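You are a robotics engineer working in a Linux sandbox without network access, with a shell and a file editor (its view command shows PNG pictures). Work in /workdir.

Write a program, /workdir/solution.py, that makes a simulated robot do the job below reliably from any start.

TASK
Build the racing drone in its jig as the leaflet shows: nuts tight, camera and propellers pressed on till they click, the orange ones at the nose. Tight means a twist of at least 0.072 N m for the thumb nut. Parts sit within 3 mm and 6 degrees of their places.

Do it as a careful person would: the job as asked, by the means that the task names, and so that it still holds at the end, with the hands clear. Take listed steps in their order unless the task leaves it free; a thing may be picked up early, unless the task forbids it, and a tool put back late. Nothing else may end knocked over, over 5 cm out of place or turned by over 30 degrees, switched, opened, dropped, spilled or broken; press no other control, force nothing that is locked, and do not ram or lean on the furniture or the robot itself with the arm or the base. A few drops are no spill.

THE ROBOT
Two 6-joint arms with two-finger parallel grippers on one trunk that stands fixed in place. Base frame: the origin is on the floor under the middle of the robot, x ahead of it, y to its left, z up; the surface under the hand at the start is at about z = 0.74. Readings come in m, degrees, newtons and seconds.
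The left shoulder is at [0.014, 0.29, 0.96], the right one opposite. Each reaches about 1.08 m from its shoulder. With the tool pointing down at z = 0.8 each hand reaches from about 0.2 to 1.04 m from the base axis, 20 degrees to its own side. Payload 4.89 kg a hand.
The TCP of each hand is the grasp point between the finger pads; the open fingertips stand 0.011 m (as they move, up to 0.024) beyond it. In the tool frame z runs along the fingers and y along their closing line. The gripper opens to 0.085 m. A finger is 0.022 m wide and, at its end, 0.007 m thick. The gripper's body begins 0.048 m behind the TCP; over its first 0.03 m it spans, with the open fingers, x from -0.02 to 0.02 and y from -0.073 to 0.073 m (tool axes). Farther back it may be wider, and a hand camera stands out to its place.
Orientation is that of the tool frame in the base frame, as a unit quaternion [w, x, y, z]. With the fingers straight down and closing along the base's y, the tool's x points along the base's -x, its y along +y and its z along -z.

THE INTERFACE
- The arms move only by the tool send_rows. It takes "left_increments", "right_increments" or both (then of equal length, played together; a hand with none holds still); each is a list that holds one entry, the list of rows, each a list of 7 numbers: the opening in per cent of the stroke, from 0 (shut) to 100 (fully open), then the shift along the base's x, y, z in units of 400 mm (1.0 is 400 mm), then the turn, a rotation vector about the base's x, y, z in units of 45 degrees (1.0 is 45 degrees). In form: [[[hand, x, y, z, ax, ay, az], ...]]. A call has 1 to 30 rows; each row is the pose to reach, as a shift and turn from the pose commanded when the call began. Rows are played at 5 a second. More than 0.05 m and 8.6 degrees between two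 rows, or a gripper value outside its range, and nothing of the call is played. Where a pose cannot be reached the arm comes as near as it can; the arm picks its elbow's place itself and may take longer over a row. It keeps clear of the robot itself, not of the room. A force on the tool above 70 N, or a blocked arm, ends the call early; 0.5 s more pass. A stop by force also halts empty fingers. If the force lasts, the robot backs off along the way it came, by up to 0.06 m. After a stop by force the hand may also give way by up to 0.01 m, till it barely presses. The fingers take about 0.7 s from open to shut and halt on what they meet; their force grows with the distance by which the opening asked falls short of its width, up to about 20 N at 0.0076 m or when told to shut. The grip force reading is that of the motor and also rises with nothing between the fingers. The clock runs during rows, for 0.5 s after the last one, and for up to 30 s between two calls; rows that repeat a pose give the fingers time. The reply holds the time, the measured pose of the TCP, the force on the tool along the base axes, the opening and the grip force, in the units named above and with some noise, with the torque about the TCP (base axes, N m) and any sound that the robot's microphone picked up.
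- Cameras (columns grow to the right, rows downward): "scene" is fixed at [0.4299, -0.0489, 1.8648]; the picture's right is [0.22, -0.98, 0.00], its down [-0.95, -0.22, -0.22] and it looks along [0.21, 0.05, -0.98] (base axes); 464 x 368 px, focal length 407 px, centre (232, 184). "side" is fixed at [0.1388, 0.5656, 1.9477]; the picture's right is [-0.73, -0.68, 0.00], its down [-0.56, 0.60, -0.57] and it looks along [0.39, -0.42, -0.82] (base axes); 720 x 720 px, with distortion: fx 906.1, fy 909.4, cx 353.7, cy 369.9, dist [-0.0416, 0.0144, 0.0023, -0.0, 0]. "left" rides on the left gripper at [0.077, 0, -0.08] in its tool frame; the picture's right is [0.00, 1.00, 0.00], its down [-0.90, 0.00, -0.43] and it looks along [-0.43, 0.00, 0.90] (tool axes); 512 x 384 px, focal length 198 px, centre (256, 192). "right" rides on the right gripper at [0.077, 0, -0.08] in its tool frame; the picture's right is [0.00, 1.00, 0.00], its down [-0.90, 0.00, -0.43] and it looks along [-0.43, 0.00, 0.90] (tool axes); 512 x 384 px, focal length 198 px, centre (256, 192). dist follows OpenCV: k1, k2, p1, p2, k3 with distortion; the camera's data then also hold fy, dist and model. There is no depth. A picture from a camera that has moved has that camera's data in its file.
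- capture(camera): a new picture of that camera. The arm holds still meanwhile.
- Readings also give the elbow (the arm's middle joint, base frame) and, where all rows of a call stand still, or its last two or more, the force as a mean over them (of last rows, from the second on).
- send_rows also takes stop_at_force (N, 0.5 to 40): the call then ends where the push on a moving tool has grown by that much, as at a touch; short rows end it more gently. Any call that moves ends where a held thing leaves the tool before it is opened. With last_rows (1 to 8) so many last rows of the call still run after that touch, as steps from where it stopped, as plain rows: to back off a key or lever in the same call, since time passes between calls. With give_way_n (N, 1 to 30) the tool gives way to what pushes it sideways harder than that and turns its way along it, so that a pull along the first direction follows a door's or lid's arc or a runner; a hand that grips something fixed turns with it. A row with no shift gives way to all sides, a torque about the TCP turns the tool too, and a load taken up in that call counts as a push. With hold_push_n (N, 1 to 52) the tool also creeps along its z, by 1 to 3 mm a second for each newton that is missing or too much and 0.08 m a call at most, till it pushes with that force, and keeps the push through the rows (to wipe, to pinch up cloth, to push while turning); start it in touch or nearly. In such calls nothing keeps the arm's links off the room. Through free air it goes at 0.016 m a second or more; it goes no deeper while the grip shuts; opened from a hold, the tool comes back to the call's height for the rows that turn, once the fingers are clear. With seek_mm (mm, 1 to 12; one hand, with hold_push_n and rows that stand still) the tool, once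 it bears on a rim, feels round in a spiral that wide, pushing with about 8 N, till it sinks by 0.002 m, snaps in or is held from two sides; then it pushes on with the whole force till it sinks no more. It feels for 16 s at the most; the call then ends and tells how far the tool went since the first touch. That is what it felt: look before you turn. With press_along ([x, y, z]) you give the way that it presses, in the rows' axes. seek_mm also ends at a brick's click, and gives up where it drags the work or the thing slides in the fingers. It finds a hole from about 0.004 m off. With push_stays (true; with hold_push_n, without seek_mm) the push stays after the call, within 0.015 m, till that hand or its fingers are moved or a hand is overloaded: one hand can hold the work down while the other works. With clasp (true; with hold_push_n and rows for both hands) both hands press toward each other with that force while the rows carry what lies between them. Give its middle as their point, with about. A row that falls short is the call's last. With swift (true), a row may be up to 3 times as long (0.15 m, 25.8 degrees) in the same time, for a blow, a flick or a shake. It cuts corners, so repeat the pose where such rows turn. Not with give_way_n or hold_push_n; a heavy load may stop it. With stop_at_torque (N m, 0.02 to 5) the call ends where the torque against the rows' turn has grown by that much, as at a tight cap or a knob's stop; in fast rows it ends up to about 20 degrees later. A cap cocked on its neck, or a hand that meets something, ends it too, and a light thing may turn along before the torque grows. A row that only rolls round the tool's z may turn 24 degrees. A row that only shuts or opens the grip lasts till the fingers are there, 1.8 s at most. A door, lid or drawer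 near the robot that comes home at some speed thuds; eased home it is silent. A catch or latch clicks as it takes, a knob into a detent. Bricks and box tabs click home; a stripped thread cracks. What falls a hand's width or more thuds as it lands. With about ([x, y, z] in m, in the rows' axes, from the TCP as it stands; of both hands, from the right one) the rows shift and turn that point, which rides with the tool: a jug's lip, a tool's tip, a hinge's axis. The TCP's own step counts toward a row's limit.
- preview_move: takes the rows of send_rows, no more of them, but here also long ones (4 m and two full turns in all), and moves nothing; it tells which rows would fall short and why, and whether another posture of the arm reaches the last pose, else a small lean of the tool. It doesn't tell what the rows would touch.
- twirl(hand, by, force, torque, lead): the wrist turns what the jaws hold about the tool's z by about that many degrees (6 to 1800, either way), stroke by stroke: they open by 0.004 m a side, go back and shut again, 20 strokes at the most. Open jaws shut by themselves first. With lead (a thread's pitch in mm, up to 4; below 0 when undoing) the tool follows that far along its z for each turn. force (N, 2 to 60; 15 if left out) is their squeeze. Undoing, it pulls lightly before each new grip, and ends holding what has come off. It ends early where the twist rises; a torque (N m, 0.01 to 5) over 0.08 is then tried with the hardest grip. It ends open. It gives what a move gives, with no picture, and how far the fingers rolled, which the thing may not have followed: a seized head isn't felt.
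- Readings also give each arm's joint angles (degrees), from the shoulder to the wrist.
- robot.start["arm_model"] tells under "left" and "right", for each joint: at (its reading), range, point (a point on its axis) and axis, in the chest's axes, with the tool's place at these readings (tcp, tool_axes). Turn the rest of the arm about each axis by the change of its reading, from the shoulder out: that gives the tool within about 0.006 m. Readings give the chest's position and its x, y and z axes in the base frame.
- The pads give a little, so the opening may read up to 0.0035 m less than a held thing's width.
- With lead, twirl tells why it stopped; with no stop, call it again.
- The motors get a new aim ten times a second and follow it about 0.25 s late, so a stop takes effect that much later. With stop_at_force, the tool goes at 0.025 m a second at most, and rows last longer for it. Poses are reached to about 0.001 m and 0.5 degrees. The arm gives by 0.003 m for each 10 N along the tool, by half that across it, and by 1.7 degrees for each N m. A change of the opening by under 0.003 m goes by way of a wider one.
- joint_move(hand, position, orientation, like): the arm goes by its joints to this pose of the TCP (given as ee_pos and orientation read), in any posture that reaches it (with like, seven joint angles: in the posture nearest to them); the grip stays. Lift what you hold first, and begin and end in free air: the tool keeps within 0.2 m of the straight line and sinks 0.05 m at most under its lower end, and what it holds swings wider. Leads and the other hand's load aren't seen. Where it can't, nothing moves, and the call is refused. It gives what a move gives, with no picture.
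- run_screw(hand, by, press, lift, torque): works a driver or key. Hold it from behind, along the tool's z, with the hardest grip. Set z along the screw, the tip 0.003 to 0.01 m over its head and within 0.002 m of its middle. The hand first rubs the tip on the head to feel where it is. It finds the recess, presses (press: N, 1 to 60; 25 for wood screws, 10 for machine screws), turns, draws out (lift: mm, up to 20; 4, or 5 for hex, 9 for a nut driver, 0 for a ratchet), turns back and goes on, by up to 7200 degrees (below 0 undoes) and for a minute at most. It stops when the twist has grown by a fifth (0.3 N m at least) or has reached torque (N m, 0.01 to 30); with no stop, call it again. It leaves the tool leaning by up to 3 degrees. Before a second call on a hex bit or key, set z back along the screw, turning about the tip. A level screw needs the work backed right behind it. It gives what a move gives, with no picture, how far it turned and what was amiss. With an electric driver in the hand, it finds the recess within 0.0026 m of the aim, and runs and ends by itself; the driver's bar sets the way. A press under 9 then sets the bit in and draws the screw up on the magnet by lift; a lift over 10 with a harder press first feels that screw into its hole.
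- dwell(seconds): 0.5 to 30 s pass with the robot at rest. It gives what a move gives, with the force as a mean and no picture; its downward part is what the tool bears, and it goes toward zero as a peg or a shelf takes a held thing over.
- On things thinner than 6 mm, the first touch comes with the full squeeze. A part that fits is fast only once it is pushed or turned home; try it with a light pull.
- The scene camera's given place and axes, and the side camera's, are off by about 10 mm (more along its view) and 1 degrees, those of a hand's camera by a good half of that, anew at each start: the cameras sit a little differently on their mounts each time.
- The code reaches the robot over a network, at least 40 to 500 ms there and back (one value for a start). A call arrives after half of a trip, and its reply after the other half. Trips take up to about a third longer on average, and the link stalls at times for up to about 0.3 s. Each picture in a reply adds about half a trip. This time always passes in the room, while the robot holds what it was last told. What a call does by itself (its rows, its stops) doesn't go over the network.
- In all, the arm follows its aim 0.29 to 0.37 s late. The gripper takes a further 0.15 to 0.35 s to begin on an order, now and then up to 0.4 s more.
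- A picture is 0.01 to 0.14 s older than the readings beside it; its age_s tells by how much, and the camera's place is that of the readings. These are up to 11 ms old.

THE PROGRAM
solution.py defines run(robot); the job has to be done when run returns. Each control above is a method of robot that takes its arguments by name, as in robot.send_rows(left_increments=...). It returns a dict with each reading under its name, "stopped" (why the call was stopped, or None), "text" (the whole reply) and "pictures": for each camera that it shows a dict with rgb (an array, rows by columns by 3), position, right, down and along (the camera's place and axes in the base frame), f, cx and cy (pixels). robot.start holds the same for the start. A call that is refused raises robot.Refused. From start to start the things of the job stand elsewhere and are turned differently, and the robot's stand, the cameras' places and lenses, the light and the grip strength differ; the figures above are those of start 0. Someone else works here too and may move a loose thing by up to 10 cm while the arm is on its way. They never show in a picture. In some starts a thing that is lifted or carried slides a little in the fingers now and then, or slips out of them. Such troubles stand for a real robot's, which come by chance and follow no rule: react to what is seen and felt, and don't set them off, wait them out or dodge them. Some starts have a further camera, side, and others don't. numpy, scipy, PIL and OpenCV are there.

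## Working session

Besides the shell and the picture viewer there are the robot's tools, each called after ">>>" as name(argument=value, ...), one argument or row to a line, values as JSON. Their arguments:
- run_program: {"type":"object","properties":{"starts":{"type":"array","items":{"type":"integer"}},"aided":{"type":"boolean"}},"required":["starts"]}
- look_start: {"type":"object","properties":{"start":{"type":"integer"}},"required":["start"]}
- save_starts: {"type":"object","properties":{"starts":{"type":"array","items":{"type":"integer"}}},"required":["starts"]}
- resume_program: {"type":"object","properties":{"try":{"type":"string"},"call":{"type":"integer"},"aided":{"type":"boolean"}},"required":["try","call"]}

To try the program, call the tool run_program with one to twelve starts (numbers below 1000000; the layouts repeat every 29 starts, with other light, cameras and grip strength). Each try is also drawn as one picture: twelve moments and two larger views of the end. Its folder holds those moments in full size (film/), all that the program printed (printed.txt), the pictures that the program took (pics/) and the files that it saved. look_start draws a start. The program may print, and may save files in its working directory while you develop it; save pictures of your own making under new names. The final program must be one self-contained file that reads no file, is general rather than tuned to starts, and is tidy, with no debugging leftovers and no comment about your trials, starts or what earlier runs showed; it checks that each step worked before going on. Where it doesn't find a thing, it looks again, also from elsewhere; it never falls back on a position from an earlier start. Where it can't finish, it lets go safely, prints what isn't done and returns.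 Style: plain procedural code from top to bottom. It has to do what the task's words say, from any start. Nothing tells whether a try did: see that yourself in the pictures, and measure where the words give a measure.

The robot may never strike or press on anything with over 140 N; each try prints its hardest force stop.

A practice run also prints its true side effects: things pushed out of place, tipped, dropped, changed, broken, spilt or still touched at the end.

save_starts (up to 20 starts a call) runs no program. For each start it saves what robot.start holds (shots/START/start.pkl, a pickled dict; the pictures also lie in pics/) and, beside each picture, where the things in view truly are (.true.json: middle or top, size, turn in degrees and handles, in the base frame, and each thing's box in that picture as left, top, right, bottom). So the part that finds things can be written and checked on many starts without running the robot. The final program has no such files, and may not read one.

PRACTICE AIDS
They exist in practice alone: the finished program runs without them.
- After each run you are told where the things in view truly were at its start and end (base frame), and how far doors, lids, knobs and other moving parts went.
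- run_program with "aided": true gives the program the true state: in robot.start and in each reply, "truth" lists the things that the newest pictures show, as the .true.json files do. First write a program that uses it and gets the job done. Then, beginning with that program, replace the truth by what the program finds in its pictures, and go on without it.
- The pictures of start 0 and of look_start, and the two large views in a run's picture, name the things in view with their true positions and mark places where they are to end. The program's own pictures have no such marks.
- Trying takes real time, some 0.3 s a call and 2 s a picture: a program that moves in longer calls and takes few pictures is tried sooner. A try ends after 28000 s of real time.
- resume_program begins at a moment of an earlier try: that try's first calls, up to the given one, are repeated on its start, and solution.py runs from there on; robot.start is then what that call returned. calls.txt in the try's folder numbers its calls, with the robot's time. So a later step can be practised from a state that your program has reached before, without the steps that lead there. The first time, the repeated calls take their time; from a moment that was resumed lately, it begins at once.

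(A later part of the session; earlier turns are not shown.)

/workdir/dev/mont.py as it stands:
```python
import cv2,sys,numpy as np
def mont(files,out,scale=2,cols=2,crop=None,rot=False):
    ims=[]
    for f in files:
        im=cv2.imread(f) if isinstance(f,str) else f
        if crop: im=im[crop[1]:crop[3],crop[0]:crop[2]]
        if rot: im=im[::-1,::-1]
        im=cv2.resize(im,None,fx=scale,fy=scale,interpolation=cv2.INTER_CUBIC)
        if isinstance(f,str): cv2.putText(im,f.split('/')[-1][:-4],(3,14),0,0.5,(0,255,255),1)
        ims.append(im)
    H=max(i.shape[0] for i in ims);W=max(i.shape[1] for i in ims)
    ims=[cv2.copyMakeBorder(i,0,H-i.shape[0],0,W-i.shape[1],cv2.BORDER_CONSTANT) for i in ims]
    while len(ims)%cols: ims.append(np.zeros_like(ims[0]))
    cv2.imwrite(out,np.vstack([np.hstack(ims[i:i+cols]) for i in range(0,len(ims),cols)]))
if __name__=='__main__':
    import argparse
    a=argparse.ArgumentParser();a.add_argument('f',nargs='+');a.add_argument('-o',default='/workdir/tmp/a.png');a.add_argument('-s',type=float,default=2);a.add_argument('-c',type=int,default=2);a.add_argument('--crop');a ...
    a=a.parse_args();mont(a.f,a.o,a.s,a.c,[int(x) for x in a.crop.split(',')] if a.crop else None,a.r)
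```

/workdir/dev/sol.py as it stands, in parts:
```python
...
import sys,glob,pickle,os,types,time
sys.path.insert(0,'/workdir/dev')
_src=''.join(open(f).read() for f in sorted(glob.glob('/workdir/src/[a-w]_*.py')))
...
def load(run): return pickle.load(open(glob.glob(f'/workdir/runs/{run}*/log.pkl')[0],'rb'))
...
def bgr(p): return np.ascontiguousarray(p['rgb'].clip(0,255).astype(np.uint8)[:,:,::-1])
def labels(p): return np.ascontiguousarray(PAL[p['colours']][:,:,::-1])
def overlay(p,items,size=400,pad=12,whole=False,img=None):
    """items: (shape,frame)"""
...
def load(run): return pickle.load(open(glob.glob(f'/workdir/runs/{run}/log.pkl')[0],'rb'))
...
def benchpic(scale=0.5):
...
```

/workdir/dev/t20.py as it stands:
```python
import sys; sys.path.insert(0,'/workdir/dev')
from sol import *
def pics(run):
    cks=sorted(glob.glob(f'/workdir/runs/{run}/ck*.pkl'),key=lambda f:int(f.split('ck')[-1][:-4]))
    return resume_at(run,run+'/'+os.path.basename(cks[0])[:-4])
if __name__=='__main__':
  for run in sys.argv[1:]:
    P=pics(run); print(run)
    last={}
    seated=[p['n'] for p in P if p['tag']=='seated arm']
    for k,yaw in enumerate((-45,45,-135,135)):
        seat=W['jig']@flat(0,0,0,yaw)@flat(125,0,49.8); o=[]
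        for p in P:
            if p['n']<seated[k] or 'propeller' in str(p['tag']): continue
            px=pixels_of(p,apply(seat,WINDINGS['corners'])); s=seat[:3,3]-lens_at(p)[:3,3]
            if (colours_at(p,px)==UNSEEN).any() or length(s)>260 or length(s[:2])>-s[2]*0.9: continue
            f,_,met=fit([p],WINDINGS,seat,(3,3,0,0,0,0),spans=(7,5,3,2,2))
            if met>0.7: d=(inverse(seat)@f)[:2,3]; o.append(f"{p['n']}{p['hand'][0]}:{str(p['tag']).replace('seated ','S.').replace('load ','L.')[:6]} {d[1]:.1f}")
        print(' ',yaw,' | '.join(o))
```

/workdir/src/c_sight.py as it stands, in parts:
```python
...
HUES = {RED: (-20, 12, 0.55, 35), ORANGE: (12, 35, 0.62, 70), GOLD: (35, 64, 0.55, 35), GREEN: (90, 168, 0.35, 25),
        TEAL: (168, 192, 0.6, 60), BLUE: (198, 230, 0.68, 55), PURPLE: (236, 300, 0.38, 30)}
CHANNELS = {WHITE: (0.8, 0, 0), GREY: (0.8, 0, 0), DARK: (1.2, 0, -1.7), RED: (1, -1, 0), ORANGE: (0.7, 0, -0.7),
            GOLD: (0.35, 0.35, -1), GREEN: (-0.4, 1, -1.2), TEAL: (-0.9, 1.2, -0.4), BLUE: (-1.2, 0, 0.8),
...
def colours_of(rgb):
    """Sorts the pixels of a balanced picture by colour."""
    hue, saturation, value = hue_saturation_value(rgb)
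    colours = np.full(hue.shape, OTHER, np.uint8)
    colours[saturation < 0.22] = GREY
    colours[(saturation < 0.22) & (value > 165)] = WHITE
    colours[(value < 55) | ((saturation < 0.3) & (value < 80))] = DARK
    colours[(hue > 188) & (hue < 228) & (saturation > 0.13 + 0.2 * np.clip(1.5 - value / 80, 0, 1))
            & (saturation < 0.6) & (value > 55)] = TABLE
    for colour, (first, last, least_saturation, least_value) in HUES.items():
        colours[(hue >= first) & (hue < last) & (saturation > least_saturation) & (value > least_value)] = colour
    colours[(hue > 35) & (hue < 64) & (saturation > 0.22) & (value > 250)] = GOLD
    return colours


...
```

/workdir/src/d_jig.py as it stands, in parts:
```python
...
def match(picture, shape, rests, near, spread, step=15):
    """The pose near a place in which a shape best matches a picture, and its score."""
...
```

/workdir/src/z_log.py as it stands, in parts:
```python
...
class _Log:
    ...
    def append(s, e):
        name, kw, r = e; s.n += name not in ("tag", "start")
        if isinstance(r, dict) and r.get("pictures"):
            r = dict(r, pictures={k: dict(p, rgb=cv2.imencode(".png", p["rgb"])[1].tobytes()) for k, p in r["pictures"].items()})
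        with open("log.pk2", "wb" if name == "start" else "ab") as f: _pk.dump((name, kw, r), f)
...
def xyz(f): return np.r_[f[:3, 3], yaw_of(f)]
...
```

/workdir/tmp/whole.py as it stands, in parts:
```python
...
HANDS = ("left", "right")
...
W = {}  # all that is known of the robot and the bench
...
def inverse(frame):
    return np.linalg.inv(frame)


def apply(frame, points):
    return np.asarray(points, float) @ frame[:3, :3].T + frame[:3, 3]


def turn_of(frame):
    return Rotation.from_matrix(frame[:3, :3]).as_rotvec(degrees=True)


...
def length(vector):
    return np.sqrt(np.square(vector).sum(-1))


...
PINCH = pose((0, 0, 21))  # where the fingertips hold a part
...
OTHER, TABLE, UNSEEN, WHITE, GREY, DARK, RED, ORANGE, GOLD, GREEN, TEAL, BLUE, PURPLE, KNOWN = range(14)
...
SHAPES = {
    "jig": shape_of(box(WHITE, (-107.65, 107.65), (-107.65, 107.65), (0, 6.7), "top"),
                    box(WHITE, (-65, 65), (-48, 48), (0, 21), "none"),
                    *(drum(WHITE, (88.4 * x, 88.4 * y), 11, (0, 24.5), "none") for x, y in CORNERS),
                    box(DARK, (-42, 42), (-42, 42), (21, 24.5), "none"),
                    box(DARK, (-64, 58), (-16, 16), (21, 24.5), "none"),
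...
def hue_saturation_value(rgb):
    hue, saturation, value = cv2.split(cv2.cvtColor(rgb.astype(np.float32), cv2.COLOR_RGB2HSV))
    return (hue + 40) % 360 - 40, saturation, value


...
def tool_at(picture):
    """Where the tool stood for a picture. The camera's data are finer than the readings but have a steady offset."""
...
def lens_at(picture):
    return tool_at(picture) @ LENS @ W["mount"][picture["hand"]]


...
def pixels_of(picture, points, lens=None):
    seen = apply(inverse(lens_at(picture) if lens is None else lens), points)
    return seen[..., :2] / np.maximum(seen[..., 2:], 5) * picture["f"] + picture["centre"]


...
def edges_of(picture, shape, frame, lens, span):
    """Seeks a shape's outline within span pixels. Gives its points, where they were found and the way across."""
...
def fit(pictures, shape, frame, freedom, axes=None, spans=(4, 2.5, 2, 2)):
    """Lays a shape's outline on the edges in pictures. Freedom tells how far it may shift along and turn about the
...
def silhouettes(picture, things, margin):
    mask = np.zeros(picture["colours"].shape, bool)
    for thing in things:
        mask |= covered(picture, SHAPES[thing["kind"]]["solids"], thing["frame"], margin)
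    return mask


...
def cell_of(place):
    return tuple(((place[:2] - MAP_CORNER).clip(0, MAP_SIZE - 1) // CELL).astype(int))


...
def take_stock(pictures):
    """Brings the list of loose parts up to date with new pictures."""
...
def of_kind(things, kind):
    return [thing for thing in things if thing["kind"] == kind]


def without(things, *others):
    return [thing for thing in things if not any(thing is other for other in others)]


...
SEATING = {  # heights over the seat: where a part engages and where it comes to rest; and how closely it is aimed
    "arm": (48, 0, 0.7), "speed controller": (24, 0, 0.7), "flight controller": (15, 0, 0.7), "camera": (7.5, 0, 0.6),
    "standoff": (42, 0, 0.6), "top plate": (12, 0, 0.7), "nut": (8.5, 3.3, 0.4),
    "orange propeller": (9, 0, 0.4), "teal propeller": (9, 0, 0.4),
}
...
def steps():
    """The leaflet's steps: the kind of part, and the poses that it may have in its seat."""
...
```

```bash
cd /workdir; cat > dev/t23.py <<'E'
import sys; sys.path.insert(0,'/workdir/dev')
from sol import *
W.update(mount={},offsets={h:[] for h in HANDS})
def prep(e):
    p=dict(e['pic']); p['rgb']=p['rgb'].astype(np.float32); p['offsets']=0; W['mount'][e['hand']]=e['mount']; return p
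FREE=eval(sys.argv[1]) if len(sys.argv)>1 else (2, 0.5, 2, 0.5, 4, 0.5)
def seen(p,kind,near):
    tool=tool_at(p); f,_,met=fit([p],SHAPES[kind],tool@near,FREE,tool@PINCH,spans=(7,5,3,2,2)); return inverse(tool)@f,met
rows=[]
for f in sorted(glob.glob('/workdir/tmp/load_013*.pkl')):
    for e in pickle.load(open(f,'rb')):
        p=prep(e); k=e['kind']
        if e['first']: s0,m0=seen(p,k,inverse(e['hold'])); p0=p; continue
        s1,m1=seen(p,k,s0); tool=tool_at(p)
        pts,found,ac,_=edges_of(p,SHAPES[k],tool@s1,lens_at(p),2)
        d=length(pixels_of(p,apply(tool@s1,pts))-pixels_of(p,apply(tool@s0,pts))) if len(pts) else np.zeros(1)
        mid=np.mean(SHAPES[k]['corners'],0)
        ch=inverse(PINCH)@s1@inverse(s0)@PINCH
        rows.append((f[22:-4],e['n'],k,d.mean(),d.max(),m0,m1,ch[:3,3],turn_of(ch)))
for k in SEATING:
    a=np.array([r[3:7] for r in rows if r[2]==k]); print(k,len(a),'mean',np.percentile(a[:,0],[50,90,100]),'max',np.percentile(a[:,1],[50,90,100]),'met',np.percentile(a[:,3],[0,10,50]),'ratio',np.percentile(a[:,3]/a[:,2],[0,10]))
for r in sorted(rows,key=lambda r:-r[3])[:16]: print(*r[:3],np.array(r[3:7]),*r[7:])
E
python dev/t23.py; python dev/t23.py "(2,0.5,2,1,4,4)"
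```

```text
arm 57 mean [0.32 0.96 1.93] max [0.73 1.92 5.79] met [0.51 0.54 0.64] ratio [0.57 0.7 ]
speed controller 15 mean [0.46 1.15 1.3 ] max [0.89 1.57 2.13] met [0.54 0.61 0.74] ratio [0.63 0.74]
flight controller 11 mean [0.16 0.27 0.31] max [0.28 0.44 0.69] met [0.75 0.76 0.82] ratio [0.76 0.8 ]
camera 11 mean [0.5  1.13 1.2 ] max [0.5  1.16 1.21] met [0.28 0.32 0.79] ratio [0.35 0.4 ]
standoff 41 mean [0.2  0.73 1.03] max [0.36 0.79 3.18] met [0.58 0.71 0.92] ratio [0.58 0.71]
top plate 8 mean [0.16 0.24 0.26] max [0.27 0.37 0.39] met [0.54 0.55 0.61] ratio [0.6  0.63]
nut 40 mean [0.28 0.85 1.33] max [0.33 0.92 1.42] met [0.5  0.69 0.91] ratio [0.5  0.69]
orange propeller 18 mean [0.45 0.76 0.79] max [0.98 1.53 1.57] met [0.79 0.82 0.9 ] ratio [0.83 0.88]
teal propeller 27 mean [0.33 0.91 5.63] max [0.61 1.7  8.48] met [0.   0.72 0.89] ratio [0.   0.79]
start6 630 teal propeller [5.63 8.48 0.86 0.61] [2.66 0.38 1.81] [-0.44 -8.55  0.95]
start3 111 arm [1.93 5.79 0.75 0.54] [-0.26 -0.18  1.51] [0.02 2.89 0.07]
start17 116 arm [1.74 4.28 0.71 0.78] [-1.03  0.06  3.65] [-0.   -4.58 -0.1 ]
start7 437 nut [1.33 1.42 1.   1.  ] [-0.35 -0.04 -0.91] [ 0.   -0.49  0.  ]
start7 136 speed controller [1.3  2.13 0.78 0.78] [0.22 0.05 0.46] [ 0.02 -2.01 -0.12]
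start2 190 camera [1.2  1.21 0.89 0.47] [-0.5  -0.   -0.48] [-0.03  0.11  0.03]
start7 143 speed controller [1.16 1.47 0.78 0.63] [0.19 0.   0.7 ] [ 0.   -0.8  -0.11]
start11 174 speed controller [1.14 1.43 0.88 0.75] [0.41 0.06 0.42] [-0.01  0.54 -0.01]
start3 199 camera [1.13 1.16 0.82 0.37] [-0.38  0.07 -0.47] [ 0.01  0.18 -0.02]
start16 331 nut [1.11 1.15 0.89 1.  ] [ 0.85  0.02 -0.01] [-0.   -0.12 -0.  ]
start13 60 arm [1.11 1.57 0.79 0.68] [-0.17 -0.04  1.24] [-0.   -1.74  0.05]
start6 164 speed controller [1.05 1.63 0.78 0.74] [ 1.97 -0.15 -3.09] [-0.04  0.84 -0.21]
start3 392 nut [1.03 1.05 1.   0.78] [-0.58 -0.11 -0.3 ] [ 0.   -0.23  0.  ]
start12 199 standoff [1.03 3.18 1.   0.75] [-0.78 -0.02 -1.5 ] [ 0.02  4.06 -0.  ]
start16 110 arm [1.02 3.63 0.82 0.78] [ 0.2  -0.02 -1.1 ] [ 0.03 -1.56 -0.02]
start17 188 camera [1.01 1.02 0.79 0.32] [-0.36  0.   -0.36] [ 0.02  0.15 -0.02]
arm 57 mean [0.37 0.95 2.22] max [0.83 1.79 5.78] met [0.51 0.55 0.65] ratio [0.61 0.68]
speed controller 15 mean [0.75 1.19 1.33] max [1.35 1.62 2.17] met [0.57 0.66 0.73] ratio [0.76 0.82]
flight controller 11 mean [0.2  0.29 0.3 ] max [0.35 0.64 0.73] met [0.75 0.76 0.8 ] ratio [0.76 0.79]
camera 11 mean [0.49 1.14 1.21] max [0.83 1.39 1.66] met [0.27 0.3  0.85] ratio [0.33 0.38]
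standoff 41 mean [0.24 0.74 1.17] max [0.36 0.89 3.13] met [0.67 0.75 0.93] ratio [0.67 0.75]
top plate 8 mean [0.16 0.27 0.32] max [0.29 0.42 0.48] met [0.55 0.55 0.59] ratio [0.6  0.61]
nut 40 mean [0.28 0.85 1.33] max [0.34 0.92 1.42] met [0.5  0.69 0.91] ratio [0.5  0.69]
orange propeller 18 mean [0.48 0.71 0.74] max [1.01 1.68 1.74] met [0.79 0.81 0.92] ratio [0.83 0.87]
teal propeller 27 mean [ 0.35  2.7  10.58] max [ 0.77  4.98 19.59] met [0.76 0.83 0.89] ratio [0.8  0.88]
start6 528 teal propeller [10.58 19.59  0.95  0.97] [-0.58  0.2   1.58] [ -0.06  -0.09 -10.78]
start6 524 teal propeller [10.18 19.31  0.95  0.84] [-0.72  0.02  1.68] [  0.16  -1.54 -10.55]
start6 630 teal propeller [5.26 9.5  0.86 0.79] [ 0.08 -0.07  3.08] [-0.32 -0.97  4.23]
start17 116 arm [2.22 4.88 0.75 0.82] [-0.87 -0.01  3.63] [-0.03 -5.82 -1.75]
start3 111 arm [1.62 5.78 0.73 0.6 ] [ 0.15 -0.12  1.11] [-0.03  3.07  0.01]
start7 437 nut [1.33 1.42 1.   1.  ] [-0.35 -0.04 -0.91] [ 0.01 -0.49  0.02]
start7 136 speed controller [1.33 2.17 0.76 0.78] [0.17 0.06 0.54] [ 0.08 -2.09 -0.15]
start7 143 speed controller [1.22 1.6  0.76 0.57] [0.34 0.01 0.53] [-0.02 -0.73 -0.17]
start2 190 camera [1.21 1.33 0.89 0.41] [-0.49 -0.   -0.47] [-0.05  0.1   0.84]
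start6 248 standoff [1.17 1.45 1.   0.93] [ 0.25 -0.33  0.17] [ 0.69  1.44 -0.03]
start3 199 camera [1.14 1.3  0.82 0.33] [-0.39  0.05 -0.45] [ 0.04  0.16 -0.7 ]
start11 174 speed controller [1.14 1.43 0.88 0.75] [0.4  0.04 0.42] [-0.05  0.54 -0.08]
start6 164 speed controller [1.13 1.64 0.8  0.7 ] [ 1.98 -0.03 -3.23] [-0.14  0.7  -0.39]
start16 331 nut [1.11 1.15 0.89 1.  ] [ 0.85  0.02 -0.01] [-0.   -0.12 -0.  ]
start13 60 arm [1.1  1.54 0.79 0.68] [-0.17 -0.05  1.22] [-0.01 -1.71  0.07]
start3 392 nut [1.03 1.05 1.   0.78] [-0.59 -0.11 -0.3 ] [ 0.01 -0.23  0.05]
```

```bash
cd /workdir; cat src/d_jig.py | sed -n 1,60p; python - <<'E'
import re,glob,collections
d=collections.defaultdict(list)
for f in sorted(glob.glob('/workdir/runs/013_start*/out.txt')):
    for l in open(f):
        if l.startswith('MOVE'): k=re.match(r'MOVE (.*?) (left|right)',l).group(1)
        m=re.search(r' touch (-?[\d.]+)',l)
        if m: d[k].append(float(m.group(1)))
        m=re.search(r' put down (-?[\d.]+)',l)
        if m: d['put down'].append(float(m.group(1)))
for k,v in d.items(): print(k,sorted(v))
E
grep -A4 "#11[0-9] t.*shut\|#10[5-9] t.*shut" runs/013_start17/out.txt runs/013_start3/out.txt | cut -c1-190
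```

```text
# ---------------------------------------------------------------- the jig and the cameras' mounts

def blobs_of(picture, mask, least, most):
    """The places on the table of a mask's patches whose area lies between two bounds, the largest first."""
    _, _, stats, centres = cv2.connectedComponentsWithStats(mask.astype(np.uint8))
    eye, found = lens_at(picture)[:3, 3], []
    for size, centre in zip(stats[1:, cv2.CC_STAT_AREA], centres[1:]):
        place = point_at(picture, centre, W["table"] + 8)
        area = size * ((place - eye) @ lens_at(picture)[:3, 2] / picture["f"]) ** 2
        if size >= 4 and least < area < most and length(place - eye) < 650:
            found.append((area, place))
    return [place for _, place in sorted(found, key=lambda blob: -blob[0])]


def best_of(results):
    return max(results, key=lambda result: result[0], default=(-1.0, None))


def match(picture, shape, rests, near, spread, step=15):
    """The pose near a place in which a shape best matches a picture, and its score."""
    middle = (shape["corners"].min(0) + shape["corners"].max(0)) / 2
    frames = [flat(0, 0, W["table"], yaw) @ rest for rest, turn in rests for yaw in range(0, turn, step)]
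    rough = [likeness(picture, shape, pose((near - apply(frame, middle)) * (1, 1, 0)) @ frame, spread)
             for frame in frames]
    rough.sort(key=lambda result: -result[0])
    return best_of(likeness(picture, shape, turned(frame, apply(frame, middle), (0, 0, yaw)), 8)
                   for _, frame in rough[:3] for yaw in (0, -step / 3, step / 3))


def spot_jig(picture):
    """The jig's rough pose and its score: white plate, black base and orange socket."""
    dark = cv2.morphologyEx((picture["colours"] == DARK).astype(np.uint8), cv2.MORPH_CLOSE, np.ones((5, 5)))
    results = []
    for place in blobs_of(picture, dark, 2500, 20000):
        score, frame = match(picture, SHAPES["jig"], [(np.eye(4), 360)], place, 35)
        frame, _, met = fit([picture], SHAPES["jig"], frame, (20, 20, 10, 0, 0, 8), spans=(8, 6, 4, 3, 2))
        socket = covered(picture, SHAPES["jig"]["solids"][8:9], frame, 1)
        if (picture["colours"][socket] == ORANGE).sum() > 0.08 * socket.sum():
            results.append((score * met, frame))
    return best_of(results)


def find_jig():
    """Seeks the jig in the first pictures, then from other places, and parks both hands."""
    first = W["robot"].start["pictures"]
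    score, W["jig"] = best_of(spot_jig(picture_of(hand, first[hand])) for hand in HANDS if hand in first)
    for hand in HANDS:
        park(hand)
    for x, y in ((600, 100), (750, 0), (600, 300), (450, 0)):
        for hand in HANDS:
            if score < 0.3:
                glide(hand, hand_pose((x, y * SIDE[hand], 1050)))
                score, W["jig"] = spot_jig(look(hand))
                park(hand)
    return score >= 0.3


def fit_mount(hand, pictures):
put down [-2.5, -1.0, -0.9, -0.8, -0.8, -0.8, -0.7, -0.7, -0.7, -0.6, -0.5, -0.4, -0.3, -0.3, -0.1, -0.1, 0.0, 0.0, 0.1, 0.1, 0.1, 0.1, 0.2, 0.4, 0.6, 1.7, 2.6]
arm [0.0, 0.0, 0.1, 0.1, 0.1, 0.1, 0.2, 0.2, 0.2, 0.2, 0.2, 0.2, 0.2, 0.2, 0.2, 0.2, 0.3, 0.3, 0.3, 0.3, 0.3, 0.3, 0.3, 0.3, 0.4, 0.4, 0.4, 0.4, 0.4, 0.4, 0.4, 0.4, 0.4, 0.4, 0.4, 0.4, 0.5, 0.5, 0.5, 0.6, 0.6, 0.6, 2.6, 3.0, 4.6, 6.2, 24.2, 48.1]
speed controller [0.5, 0.6, 0.6, 0.6, 0.7, 0.7, 0.8, 1.1, 2.4, 3.3, 24.7, 24.9]
flight controller [0.2, 0.3, 0.4, 0.4, 0.5, 0.5, 0.6, 0.6, 0.6, 0.6, 0.7]
camera [0.1, 0.2, 0.2, 0.2, 0.3, 0.3, 0.4, 0.5, 0.6, 1.5, 6.1]
standoff [-0.9, 0.0, 0.3, 0.3, 0.4, 0.4, 0.4, 0.4, 0.4, 0.4, 0.5, 0.5, 0.5, 0.5, 0.5, 0.5, 0.5, 0.5, 0.5, 0.5, 0.6, 0.6, 0.6, 0.7, 0.7, 0.7, 0.7, 0.8, 0.9, 1.0, 1.0, 2.6, 37.6, 41.2, 42.4]
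top plate [0.2, 0.5, 0.7, 0.8, 0.8, 0.8, 0.8, 11.3]
nut [-0.5, -0.0, 0.2, 0.2, 0.2, 0.2, 0.3, 0.6, 0.6, 0.6, 3.5, 3.6, 3.7, 3.7, 3.7, 3.7, 3.8, 3.9, 3.9, 3.9, 4.0, 4.3, 4.3, 4.3, 4.4, 4.4, 5.0, 5.0, 5.1, 5.2, 5.2, 5.3]
teal propeller [0.2, 0.2, 0.2, 0.2, 0.3, 0.3, 0.4, 0.4, 0.4, 0.4, 0.4, 0.5, 0.5, 1.0, 7.3, 9.1]
orange propeller [0.1, 0.2, 0.2, 0.2, 0.3, 0.3, 0.3, 0.3, 0.4, 0.4, 0.4, 0.5, 0.7, 7.5, 7.6, 8.0]
runs/013_start17/out.txt:  #112 t=220.9 r=2 shut: err [ 0.31  0.67 -0.21] F [-0.8 -0.9 -0.1] T [0.0, 0.0, 0.02] gap 27.5
runs/013_start17/out.txt-  load [-1.03  0.06  3.65] [-0.   -4.58 -0.1 ] 0.78 gap 0.0
runs/013_start17/out.txt-  #117 t=229.3 r=3 put down 0.0: err [0. 0. 0.] F [-0.5 -0.5  0.5] T [0.0, -0.01, 0.03] gap 27.5 stopped in row 10 (left hand): FORCE
runs/013_start17/out.txt-MOVE arm left final 8 [396.    75.15 740.   -90.  ] tool [90.  0. -0.] -> [616.88  20.09 764.7  135.2 ] [-44.8  -0.   -0. ]
runs/013_start17/out.txt-  examine arm [ 0.83 -0.58  0.5  -0.58] [396.67  75.12 740.   -90.28] 0.85 moved [ 0.06 -0.01  0.  ] raw 0.0
--
runs/013_start3/out.txt:  #107 t=173.8 r=2 shut: err [-0.13  0.1  -0.55] F [ 0.  -0.5  0.5] T [0.02, 0.01, 0.02] gap 16.2
runs/013_start3/out.txt-  load [-0.26 -0.18  1.52] [0.02 2.89 0.07] 0.54 gap 0.0
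runs/013_start3/out.txt-  #116 t=186.8 r=1 settled: err [-0.15  0.43  0.8 ] F [-0.5 -0.4 -0.4] T [0.04, 0.01, -0.03] gap 16.2
runs/013_start3/out.txt-  #117 t=192.1 r=7 touch 4.6 side [-0.65  0.33]: err [0. 0. 0.] F [ 0.1  0.  -0.7] T [-0.05, 0.02, 0.01] gap 16.2 stopped in row 22 (left hand): FORCE
runs/013_start3/out.txt-  #118 t=199.4 r=12 seek 0.8 side [0.95 1.53]: err [0. 0. 0.] F [-2.2 -0.7  0.6] T [-0.05, 0.04, 0.0] gap 16.2 the left tool went since the first touch: [0.0014, 0.00
```

```bash
cd /workdir; grep -h -E "twirl" runs/013_start*/out.txt | sed 's/.*twirl/twirl/' | cut -c1-230 | head -12; echo; grep -h -E " press " runs/013_start*/out.txt | cut -c1-150 | head -30; grep -c twirl runs/013_start*/out.txt
```

```text
twirl -0.1: err [0. 0. 0.] F [0.  0.7 0.3] T [0.0, 0.0, 0.0] gap 22.1 fingers rolled: 7.0 strokes: 2 stopped: the twist at the wrist rose to the torque asked for
twirl 0.8: err [0. 0. 0.] F [-0.7  0.1  0.3] T [-0.03, -0.02, 0.0] gap 22.0 fingers rolled: 0.0 strokes: 2 stopped: the twist at the wrist rose to the torque asked for
twirl 0.4: err [0. 0. 0.] F [ 0.  -0.5  0.8] T [-0.02, 0.0, 0.0] gap 22.0 fingers rolled: 16.0 strokes: 2 stopped: the twist at the wrist rose to the torque asked for
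twirl 1.0: err [0. 0. 0.] F [0.4 0.4 0.4] T [0.01, -0.02, 0.02] gap 22.1 fingers rolled: 7.0 strokes: 2 stopped: the twist at the wrist rose to the torque asked for
twirl 0.9: err [0. 0. 0.] F [ 0.  -0.2  0.9] T [0.01, 0.01, -0.02] gap 21.9 fingers rolled: 38.0 strokes: 2 stopped: the twist at the wrist rose to the torque asked for
twirl 0.3: err [0. 0. 0.] F [-0.8 -0.2 -0.6] T [-0.03, 0.01, -0.02] gap 22.0 fingers rolled: 8.0 strokes: 2 stopped: the twist at the wrist rose to the torque asked for
twirl 0.1: err [0. 0. 0.] F [ 1.1  0.6 -0.1] T [0.0, 0.0, -0.02] gap 21.9 fingers rolled: 8.0 strokes: 2 stopped: the twist at the wrist rose to the torque asked for
twirl 0.4: err [0. 0. 0.] F [ 0.2 -0.6 -0.2] T [0.03, 0.02, -0.03] gap 22.1 fingers rolled: 7.0 strokes: 2 stopped: the twist at the wrist rose to the torque asked for
twirl 0.9: err [0. 0. 0.] F [ 0.   0.2 -0.2] T [-0.01, -0.01, 0.01] gap 22.0 fingers rolled: 39.0 strokes: 2 stopped: the twist at the wrist rose to the torque asked for
twirl 0.0: err [0. 0. 0.] F [ 0.3 -0.8 -0.9] T [0.0, 0.01, -0.02] gap 22.1 fingers rolled: 9.0 strokes: 2 stopped: the twist at the wrist rose to the torque asked for
twirl 1.1: err [0. 0. 0.] F [ 0.2 -0.6  0.2] T [-0.03, -0.02, -0.01] gap 22.1 fingers rolled: 9.0 strokes: 2 stopped: the twist at the wrist rose to the torque asked for
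twirl -0.3: err [0. 0. 0.] F [0.3 0.1 0.2] T [0.01, 0.01, 0.02] gap 22.3 fingers rolled: 1.0 strokes: 2 stopped: the twist at the wrist rose to the torque asked for

  #194 t=380.2 r=10 press 10: err [0. 0. 0.] F [-3.7  0.8  1.9] T [0.04, -0.08, 0.04] gap 18.4 heard: snap stopped in row 7 (left hand): FORCE
runs/013_start11/out.txt:0
runs/013_start12/out.txt:4
runs/013_start13/out.txt:4
runs/013_start15/out.txt:0
runs/013_start16/out.txt:4
runs/013_start17/out.txt:0
runs/013_start2/out.txt:0
runs/013_start3/out.txt:4
runs/013_start5/out.txt:4
runs/013_start6/out.txt:4
runs/013_start7/out.txt:4
runs/013_start8/out.txt:4
```

```bash
cd /workdir; python - <<'E'
import re,glob
for f in sorted(glob.glob('/workdir/runs/013_start*/out.txt')):
    o=[];n=0
    for l in open(f):
        if ' stroke ' in l: n+=1; last=l
        if ' twirl ' in l:
            m=re.search(r'row (\d+)',last); o.append((n,m.group(1) if m else None,re.search(r'rolled: (\S+)',l).group(1))); n=0
    print(f[14:-8],o)
E
sed -n '/CHECKPOINT 354/,/CHECKPOINT 388/p' runs/013_start6/out.txt | cut -c1-260
```

```text
013_start11 []
013_start12 [(7, '30', '7.0'), (7, '30', '0.0'), (7, '29', '16.0'), (7, '30', '7.0')]
013_start13 [(7, '29', '38.0'), (7, '29', '8.0'), (7, '30', '8.0'), (7, '30', '7.0')]
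013_start15 []
013_start16 [(7, '29', '39.0'), (7, '30', '9.0'), (7, '30', '9.0'), (7, '30', '1.0')]
013_start17 []
013_start2 []
013_start3 [(8, '29', '40.0'), (7, '29', '10.0'), (7, '29', '10.0'), (7, '29', '17.0')]
013_start5 [(7, '28', '9.0'), (7, '30', '9.0'), (7, '29', '9.0'), (7, '30', '16.0')]
013_start6 [(7, '30', '17.0'), (7, '30', '9.0'), (7, '28', '39.0'), (7, '30', '1.0')]
013_start7 [(7, '29', '10.0'), (7, '30', '9.0'), (7, '29', '9.0'), (7, '30', '9.0')]
013_start8 [(7, '29', '9.0'), (7, '28', '9.0'), (7, '29', '16.0'), (7, '30', '17.0')]
CHECKPOINT 354 built 12 cpu 38
MOVE nut right final 11 [ 711.98 -299.51  739.3     5.  ] tool [ 5.  0. -0.] -> [650.99  54.18 803.7   14.78] [14.78  0.   -0.  ]
  examine nut [0.85 0.85 0.85 0.85] [ 712.57 -299.14  739.3     5.  ] 0.86 moved [0.59 0.37 0.  ] raw 0.0
  examine nut [0.83 0.12 0.31 0.62 0.83 0.7  0.35] [ 712.04 -298.33  739.3     5.  ] 0.86 moved [-0.53  0.81  0.  ] raw 0.3
  #363 t=619.8 r=2 shut: err [ 0.06 -0.07  0.13] F [-0.1  0.3  0.8] T [0.01, 0.01, -0.03] gap 13.7
  load [-0.64 -0.07  0.61] [0.   0.24 0.  ] 1.0 gap 0.0
  #372 t=633.3 r=2 settled: err [0.26 0.5  0.  ] F [0.9 0.  0.2] T [0.03, 0.0, 0.03] gap 13.7
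  #373 t=635.5 r=9 touch 3.9 side [-0.64 -0.1 ]: err [0. 0. 0.] F [-0.8 -1.   0.8] T [0.0, 0.01, 0.01] gap 13.7 stopped in row 8 (right hand): FORCE
  #374 t=643.7 r=42 seek -0.3 side [-2.24  0.7 ]: err [0. 0. 0.] F [ 0.5 -1.1  0.4] T [0.06, 0.01, -0.02] gap 13.7 the right tool went since the first touch: [-0.0012, 0.0007, -0.0004] stopped in row 3 (right hand): it sank and bears again, or is held from two
  #378 t=653.5 r=24 stroke [648.9  54.5 831.3]: err [ 0.1 -0.4 -0.3] F [ 1.5 -2.4 -0.7] T [-0.02, -0.08, 0.01] gap 14.0
  #379 t=661.7 r=23 stroke [649.   54.7 830.7]: err [ 0.2 -0.2 -0.9] F [ 0.  -1.3  0.1] T [-0.01, -0.03, 0.0] gap 14.0
  #380 t=669.7 r=26 stroke [648.7  54.7 831.3]: err [-0.1 -0.2 -0.3] F [ 0.8 -1.9  0.1] T [-0.05, -0.02, 0.02] gap 14.0
  #381 t=677.5 r=30 stroke [648.8  54.3 831.6]: err [ 0.  -0.6  0. ] F [ 3.8 -1.7  0.4] T [0.01, -0.06, 0.03] gap 14.0
  #382 t=685.5 r=27 stroke [648.9  54.2 831.1]: err [ 0.1 -0.7 -0.5] F [ 1.3 -2.3 -0.6] T [-0.05, 0.02, -0.02] gap 14.0
  #383 t=693.5 r=30 stroke [649.5  55.  831.6]: err [0.7 0.1 0. ] F [ 3.7 -1.   0.1] T [-0.04, -0.03, 0.02] gap 14.0
  #384 t=701.2 r=30 stroke [650.6  54.5 831.5]: err [0. 0. 0.] F [0.4 0.5 0.2] T [0.03, -0.02, -0.02] gap 14.0 stopped in row 30 (right hand): the torque grew by the amount asked; the commanded pose is now the measured one
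  #385 t=714.2 r=31 twirl 0.6: err [0. 0. 0.] F [-0.2  0.2 -0.1] T [0.02, -0.01, 0.0] gap 21.8 fingers rolled: 17.0 strokes: 2 stopped: the twist at the wrist rose to the torque asked for
  seated [-0.35 -1.11  0.   -0.09] 0.64 0.89
CHECKPOINT 388 built 13 cpu 40
```

```bash
cd /workdir; cat > dev/t24.py <<'E'
import sys; sys.path.insert(0,'/workdir/dev')
from t20 import *
ims=[]
for run,ns in (('013_start6',(576,586,533)),('013_start5',None)):
    P=pics(run)
    Q=[p for p in P if (p['n'] in ns if ns else p['tag']=='A teal propeller')][:3]
    for p in Q:
        m=p['colours']==TEAL; n,l,st,c=cv2.connectedComponentsWithStats(m.astype(np.uint8)); k=1+st[1:,4].argmax(); x,y=c[k].astype(int)
        x=np.clip(x,80,430);y=np.clip(y,70,300)
        sl=np.s_[y-70:y+70,x-80:x+80]
        ims+=[bgr(p)[sl],labels(p)[sl]]
        h,s,v=hue_saturation_value(p['rgb'][sl]); g=(h>150)&(h<192)&(s<0.6)&(v>120)
        print(p['n'],g.sum(),[np.percentile(a[g],[5,25,50,75,95]) for a in (h,s,v)] if g.any() else '')
        t=p['colours']==TABLE; h,s,v=hue_saturation_value(p['rgb']); print('   table hue',np.percentile(h[t],[0.1,1,50,99]),'low hue bright',((h>150)&(h<196)&(s>0.08)&(v>150)&(p['colours']!=TEAL)).sum())
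mont(ims,'/workdir/tmp/p.png',2,6)
E
python dev/t24.py
```

```text
533 207 [array([186.53, 187.48, 188.73, 190.12, 191.56]), array([0.42, 0.49, 0.52, 0.56, 0.59]), array([139.01, 153.06, 167.26, 179.5 , 188.37])]
   table hue [189.84 204.37 208.94 213.03] low hue bright 209
576 536 [array([186.84, 188.95, 190.49, 191.32, 191.87]), array([0.3 , 0.32, 0.37, 0.47, 0.58]), array([141.38, 178.68, 214.22, 231.  , 239.88])]
   table hue [189.76 202.1  207.22 210.55] low hue bright 726
586 437 [array([186.95, 188.17, 189.43, 190.74, 191.75]), array([0.33, 0.37, 0.44, 0.51, 0.58]), array([139.65, 169.3 , 182.7 , 198.  , 211.39])]
   table hue [189.13 204.16 209.28 213.56] low hue bright 523
428 916 [array([185.96, 187.71, 189.46, 191.02, 191.84]), array([0.33, 0.36, 0.44, 0.52, 0.58]), array([133.41, 164.74, 196.98, 222.05, 238.76])]
   table hue [188.9  197.59 207.81 211.54] low hue bright 1155
430 942 [array([185.48, 186.63, 188.34, 190.22, 191.67]), array([0.33, 0.4 , 0.51, 0.57, 0.6 ]), array([128.84, 152.99, 187.22, 205.33, 235.53])]
   table hue [188.83 197.47 207.44 211.17] low hue bright 2309
432 737 [array([186.19, 187.79, 189.33, 190.61, 191.79]), array([0.35, 0.4 , 0.46, 0.53, 0.58]), array([135.06, 164.41, 192.5 , 213.31, 228.92])]
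   table hue [189.05 197.72 208.61 212.  ] low hue bright 1117
```

View /workdir/tmp/p.png

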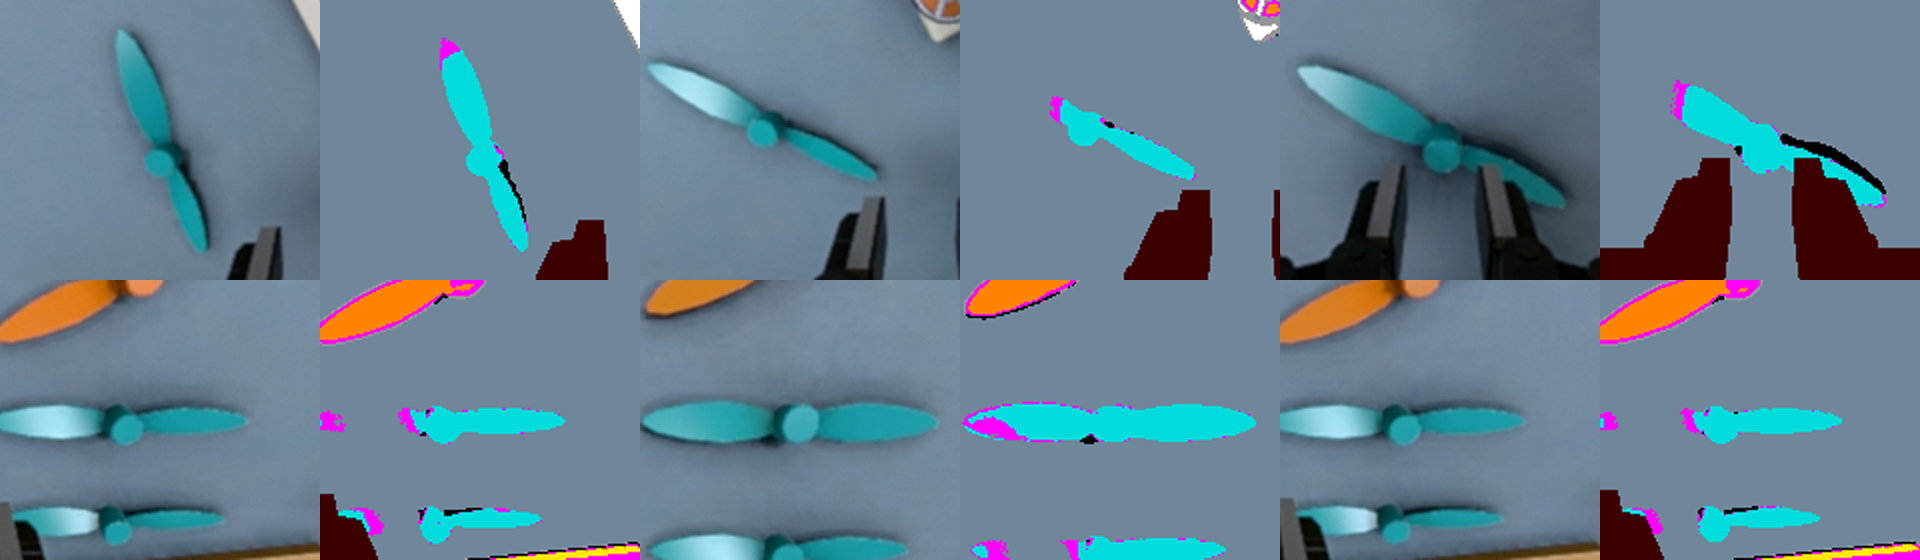

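```bash
cd /workdir; python - <<'E'
import re
p='src/c_sight.py'; s=open(p).read()
s=s.replace("""CHANNELS = {""","""GLARES = {GOLD: (35, 64, 0.22, 250), TEAL: (168, 195, 0.25, 140)}
CHANNELS = {""",1)
s=s.replace("in HUES.items():","in [*HUES.items(), *GLARES.items()]:")
s=s.replace("""    colours[(hue > 35) & (hue < 64) & (saturation > 0.22) & (value > 250)] = GOLD
""","")
open(p,'w').write(s)
E
cat > dev/t25.py <<'E'
import sys; sys.path.insert(0,'/workdir/dev')
from t20 import *
P=pics('013_start15')
im=benchpic(0.6)
for x,y in ((1024,444),(845,662),(944,361),(372,543),(1020,394)):
    print(W['bench'][int(x-150),int(y+900)],W['bare'][cell_of(np.array([x,y]))]); cv2.circle(im,(int((900-y)*0.6),int((1350-x)*0.6)),4,(0,0,255),-1)
H=[p for p in P if str(p['tag']).startswith('hunt')][:9]
cv2.imwrite('/workdir/tmp/p.png',np.hstack([im,cv2.resize(np.vstack([np.hstack([bgr(p) for p in H[i:i+3]]) for i in (0,3,6)]),(960,720))]))
for run in ('013_start5','013_start6','013_start7','013_start12','013_start3'):
    P=pics(run); c=[]
    for p in P:
        if p['n']>140: break
        things=[t for t in W['loose'] if t['kind']=='teal propeller']
        c.append(((p['colours']==TEAL)&~silhouettes(p,things,4)).sum())
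    print(run,c)
E
python dev/t25.py
```

```text
0.0 True
7.2 True
0.0 True
0.0 True
0.0 True
013_start5 [np.int64(2), np.int64(0), np.int64(83), np.int64(0), np.int64(84), np.int64(85), np.int64(0), np.int64(0), np.int64(3), np.int64(0), np.int64(0), np.int64(0), np.int64(0), np.int64(56), np.int64(0), np.int64(72), np.int64(13), np.int64(0), np.int64(0), np.int64(0), np.int64(0), np.int64(0), np.int64(0), np.int64(0), np.int64(0), np.int64(128), np.int64(0), np.int64(185), np.int64(30), np.int64(0), np.int64(0), np.int64(0), np.int64(0), np.int64(0), np.int64(0), np.int64(0), np.int64(0), np.int64(20), np.int64(0), np.int64(0), np.int64(0), np.int64(31), np.int64(27), np.int64(27), np.int64(0), np.int64(0), np.int64(0), np.int64(0)]
013_start6 [np.int64(3), np.int64(0), np.int64(83), np.int64(2), np.int64(55), np.int64(56), np.int64(1), np.int64(7), np.int64(5), np.int64(0), np.int64(2), np.int64(0), np.int64(0), np.int64(4), np.int64(0), np.int64(0), np.int64(40), np.int64(0), np.int64(0), np.int64(0), np.int64(0), np.int64(0), np.int64(1), np.int64(0), np.int64(7), np.int64(0), np.int64(0), np.int64(0), np.int64(217), np.int64(0), np.int64(0), np.int64(277), np.int64(0), np.int64(218), np.int64(0), np.int64(0), np.int64(0), np.int64(0), np.int64(4), np.int64(35), np.int64(11), np.int64(5), np.int64(6), np.int64(1), np.int64(8), np.int64(0)]
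013_start7 [np.int64(20), np.int64(0), np.int64(90), np.int64(9), np.int64(115), np.int64(88), np.int64(0), np.int64(11), np.int64(22), np.int64(2), np.int64(3), np.int64(17), np.int64(0), np.int64(91), np.int64(7), np.int64(9), np.int64(112), np.int64(0), np.int64(1), np.int64(6), np.int64(0), np.int64(0), np.int64(129), np.int64(125), np.int64(0), np.int64(202), np.int64(0), np.int64(170), np.int64(40), np.int64(0), np.int64(0), np.int64(0), np.int64(0), np.int64(0), np.int64(8), np.int64(4), np.int64(0), np.int64(0), np.int64(0), np.int64(0), np.int64(23), np.int64(0), np.int64(0), np.int64(55), np.int64(0), np.int64(4), np.int64(0), np.int64(0), np.int64(0), np.int64(4), np.int64(9)]
013_start12 [np.int64(25), np.int64(5), np.int64(91), np.int64(6), np.int64(60), np.int64(79), np.int64(0), np.int64(2), np.int64(21), np.int64(0), np.int64(7), np.int64(10), np.int64(0), np.int64(47), np.int64(3), np.int64(57), np.int64(81), np.int64(10), np.int64(0), np.int64(6), np.int64(0), np.int64(9), np.int64(25), np.int64(0), np.int64(0), np.int64(213), np.int64(0), np.int64(233), np.int64(0), np.int64(0), np.int64(0), np.int64(0), np.int64(0), np.int64(0), np.int64(0), np.int64(0), np.int64(0), np.int64(0), np.int64(0), np.int64(0), np.int64(8), np.int64(0), np.int64(0), np.int64(24), np.int64(0), np.int64(6), np.int64(19), np.int64(2), np.int64(1)]
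013_start3 [np.int64(0), np.int64(1), np.int64(89), np.int64(0), np.int64(66), np.int64(67), np.int64(0), np.int64(2), np.int64(4), np.int64(0), np.int64(0), np.int64(8), np.int64(0), np.int64(104), np.int64(6), np.int64(188), np.int64(160), np.int64(0), np.int64(0), np.int64(5), np.int64(2), np.int64(0), np.int64(6), np.int64(0), np.int64(0), np.int64(120), np.int64(28), np.int64(190), np.int64(7), np.int64(37), np.int64(37), np.int64(0), np.int64(0), np.int64(0), np.int64(0), np.int64(1), np.int64(0), np.int64(0), np.int64(0), np.int64(0), np.int64(2), np.int64(0), np.int64(0), np.int64(0), np.int64(0)]
```

View /workdir/tmp/p.png

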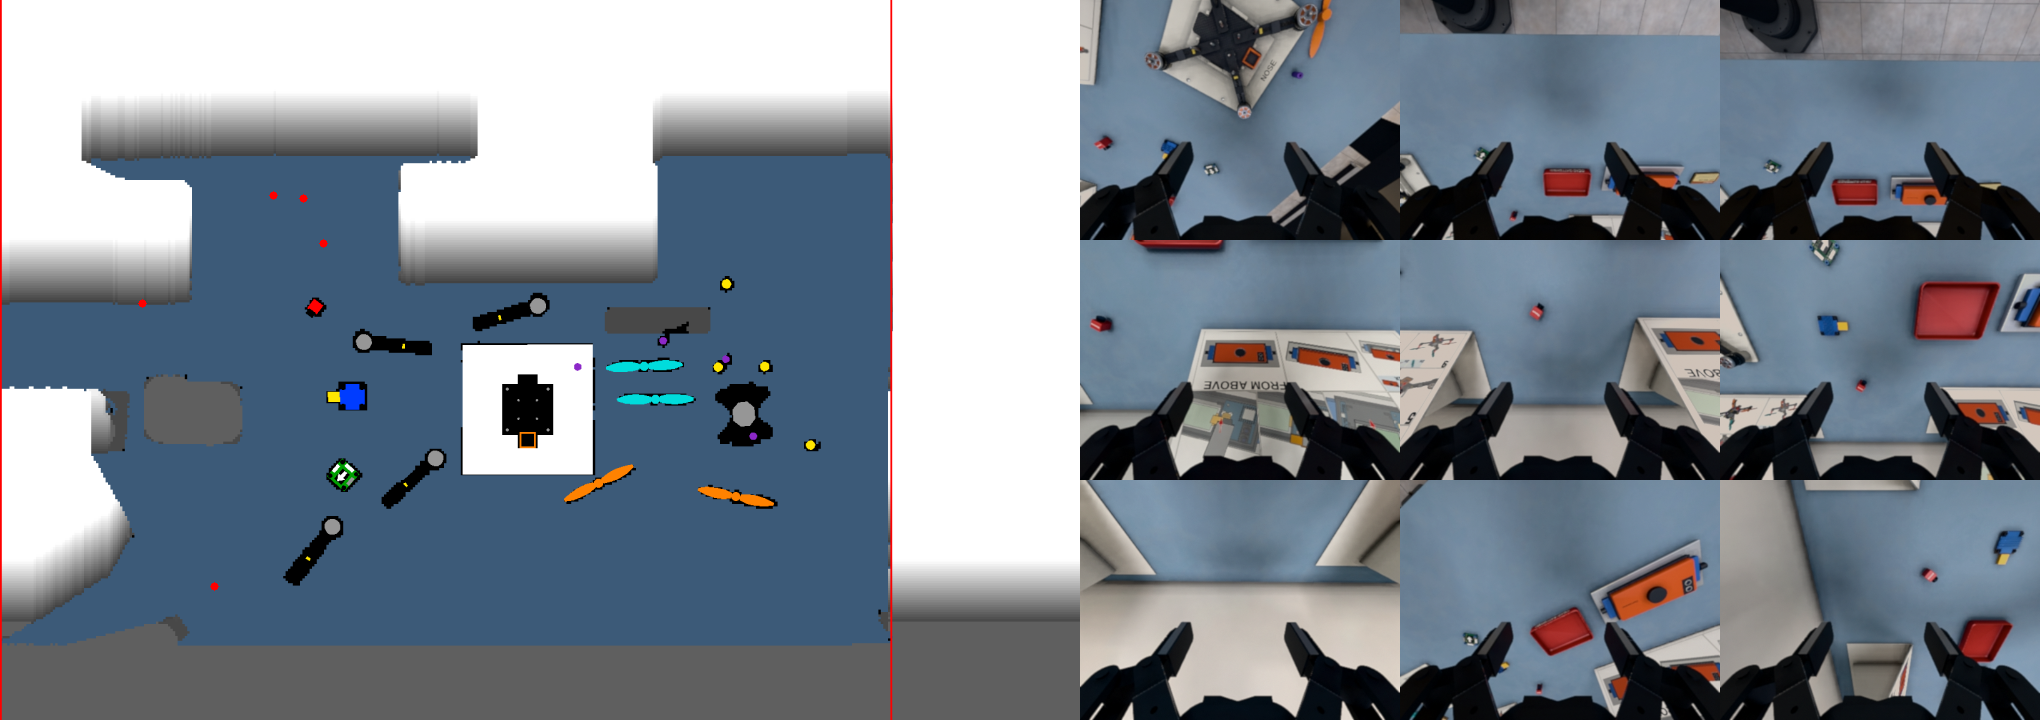

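```bash
cd /workdir; cat > dev/t25.py <<'E'
import sys; sys.path.insert(0,'/workdir/dev')
from t20 import *
P=pics('013_start15')
H=[p for p in P if str(p['tag']).startswith('hunt')][:9]
W['built']=[{'kind':'arm','frame':s[1][0]} for s in steps()[:3]]
W['loose']=[t for t in W['loose'] if t['kind']!='arm']
ims=[]
for p in H:
    take_stock([p]); a=of_kind(W['loose'],'arm'); print(p['n'],[(xyz(t['frame']),round(t['score'],2)) for t in a])
    if a and len(ims)<3: ims.append(overlay(p,[(SHAPES['arm'],a[0]['frame'])],640,whole=True,img=labels(p)))
    W['loose']=without(W['loose'],*a)
mont(ims,'/workdir/tmp/p.png',1,3)
E
python dev/t25.py
```

```text
152 [(array([296.86, 529.24, 740.  ,   8.86]), np.float64(0.36))]
156 []
158 [(array([874.78, 592.25, 740.  , 112.39]), np.float64(0.38))]
162 []
164 []
166 []
168 []
170 [(array([1002.92,  410.05,  740.  , -140.67]), np.float64(0.37))]
174 []
```

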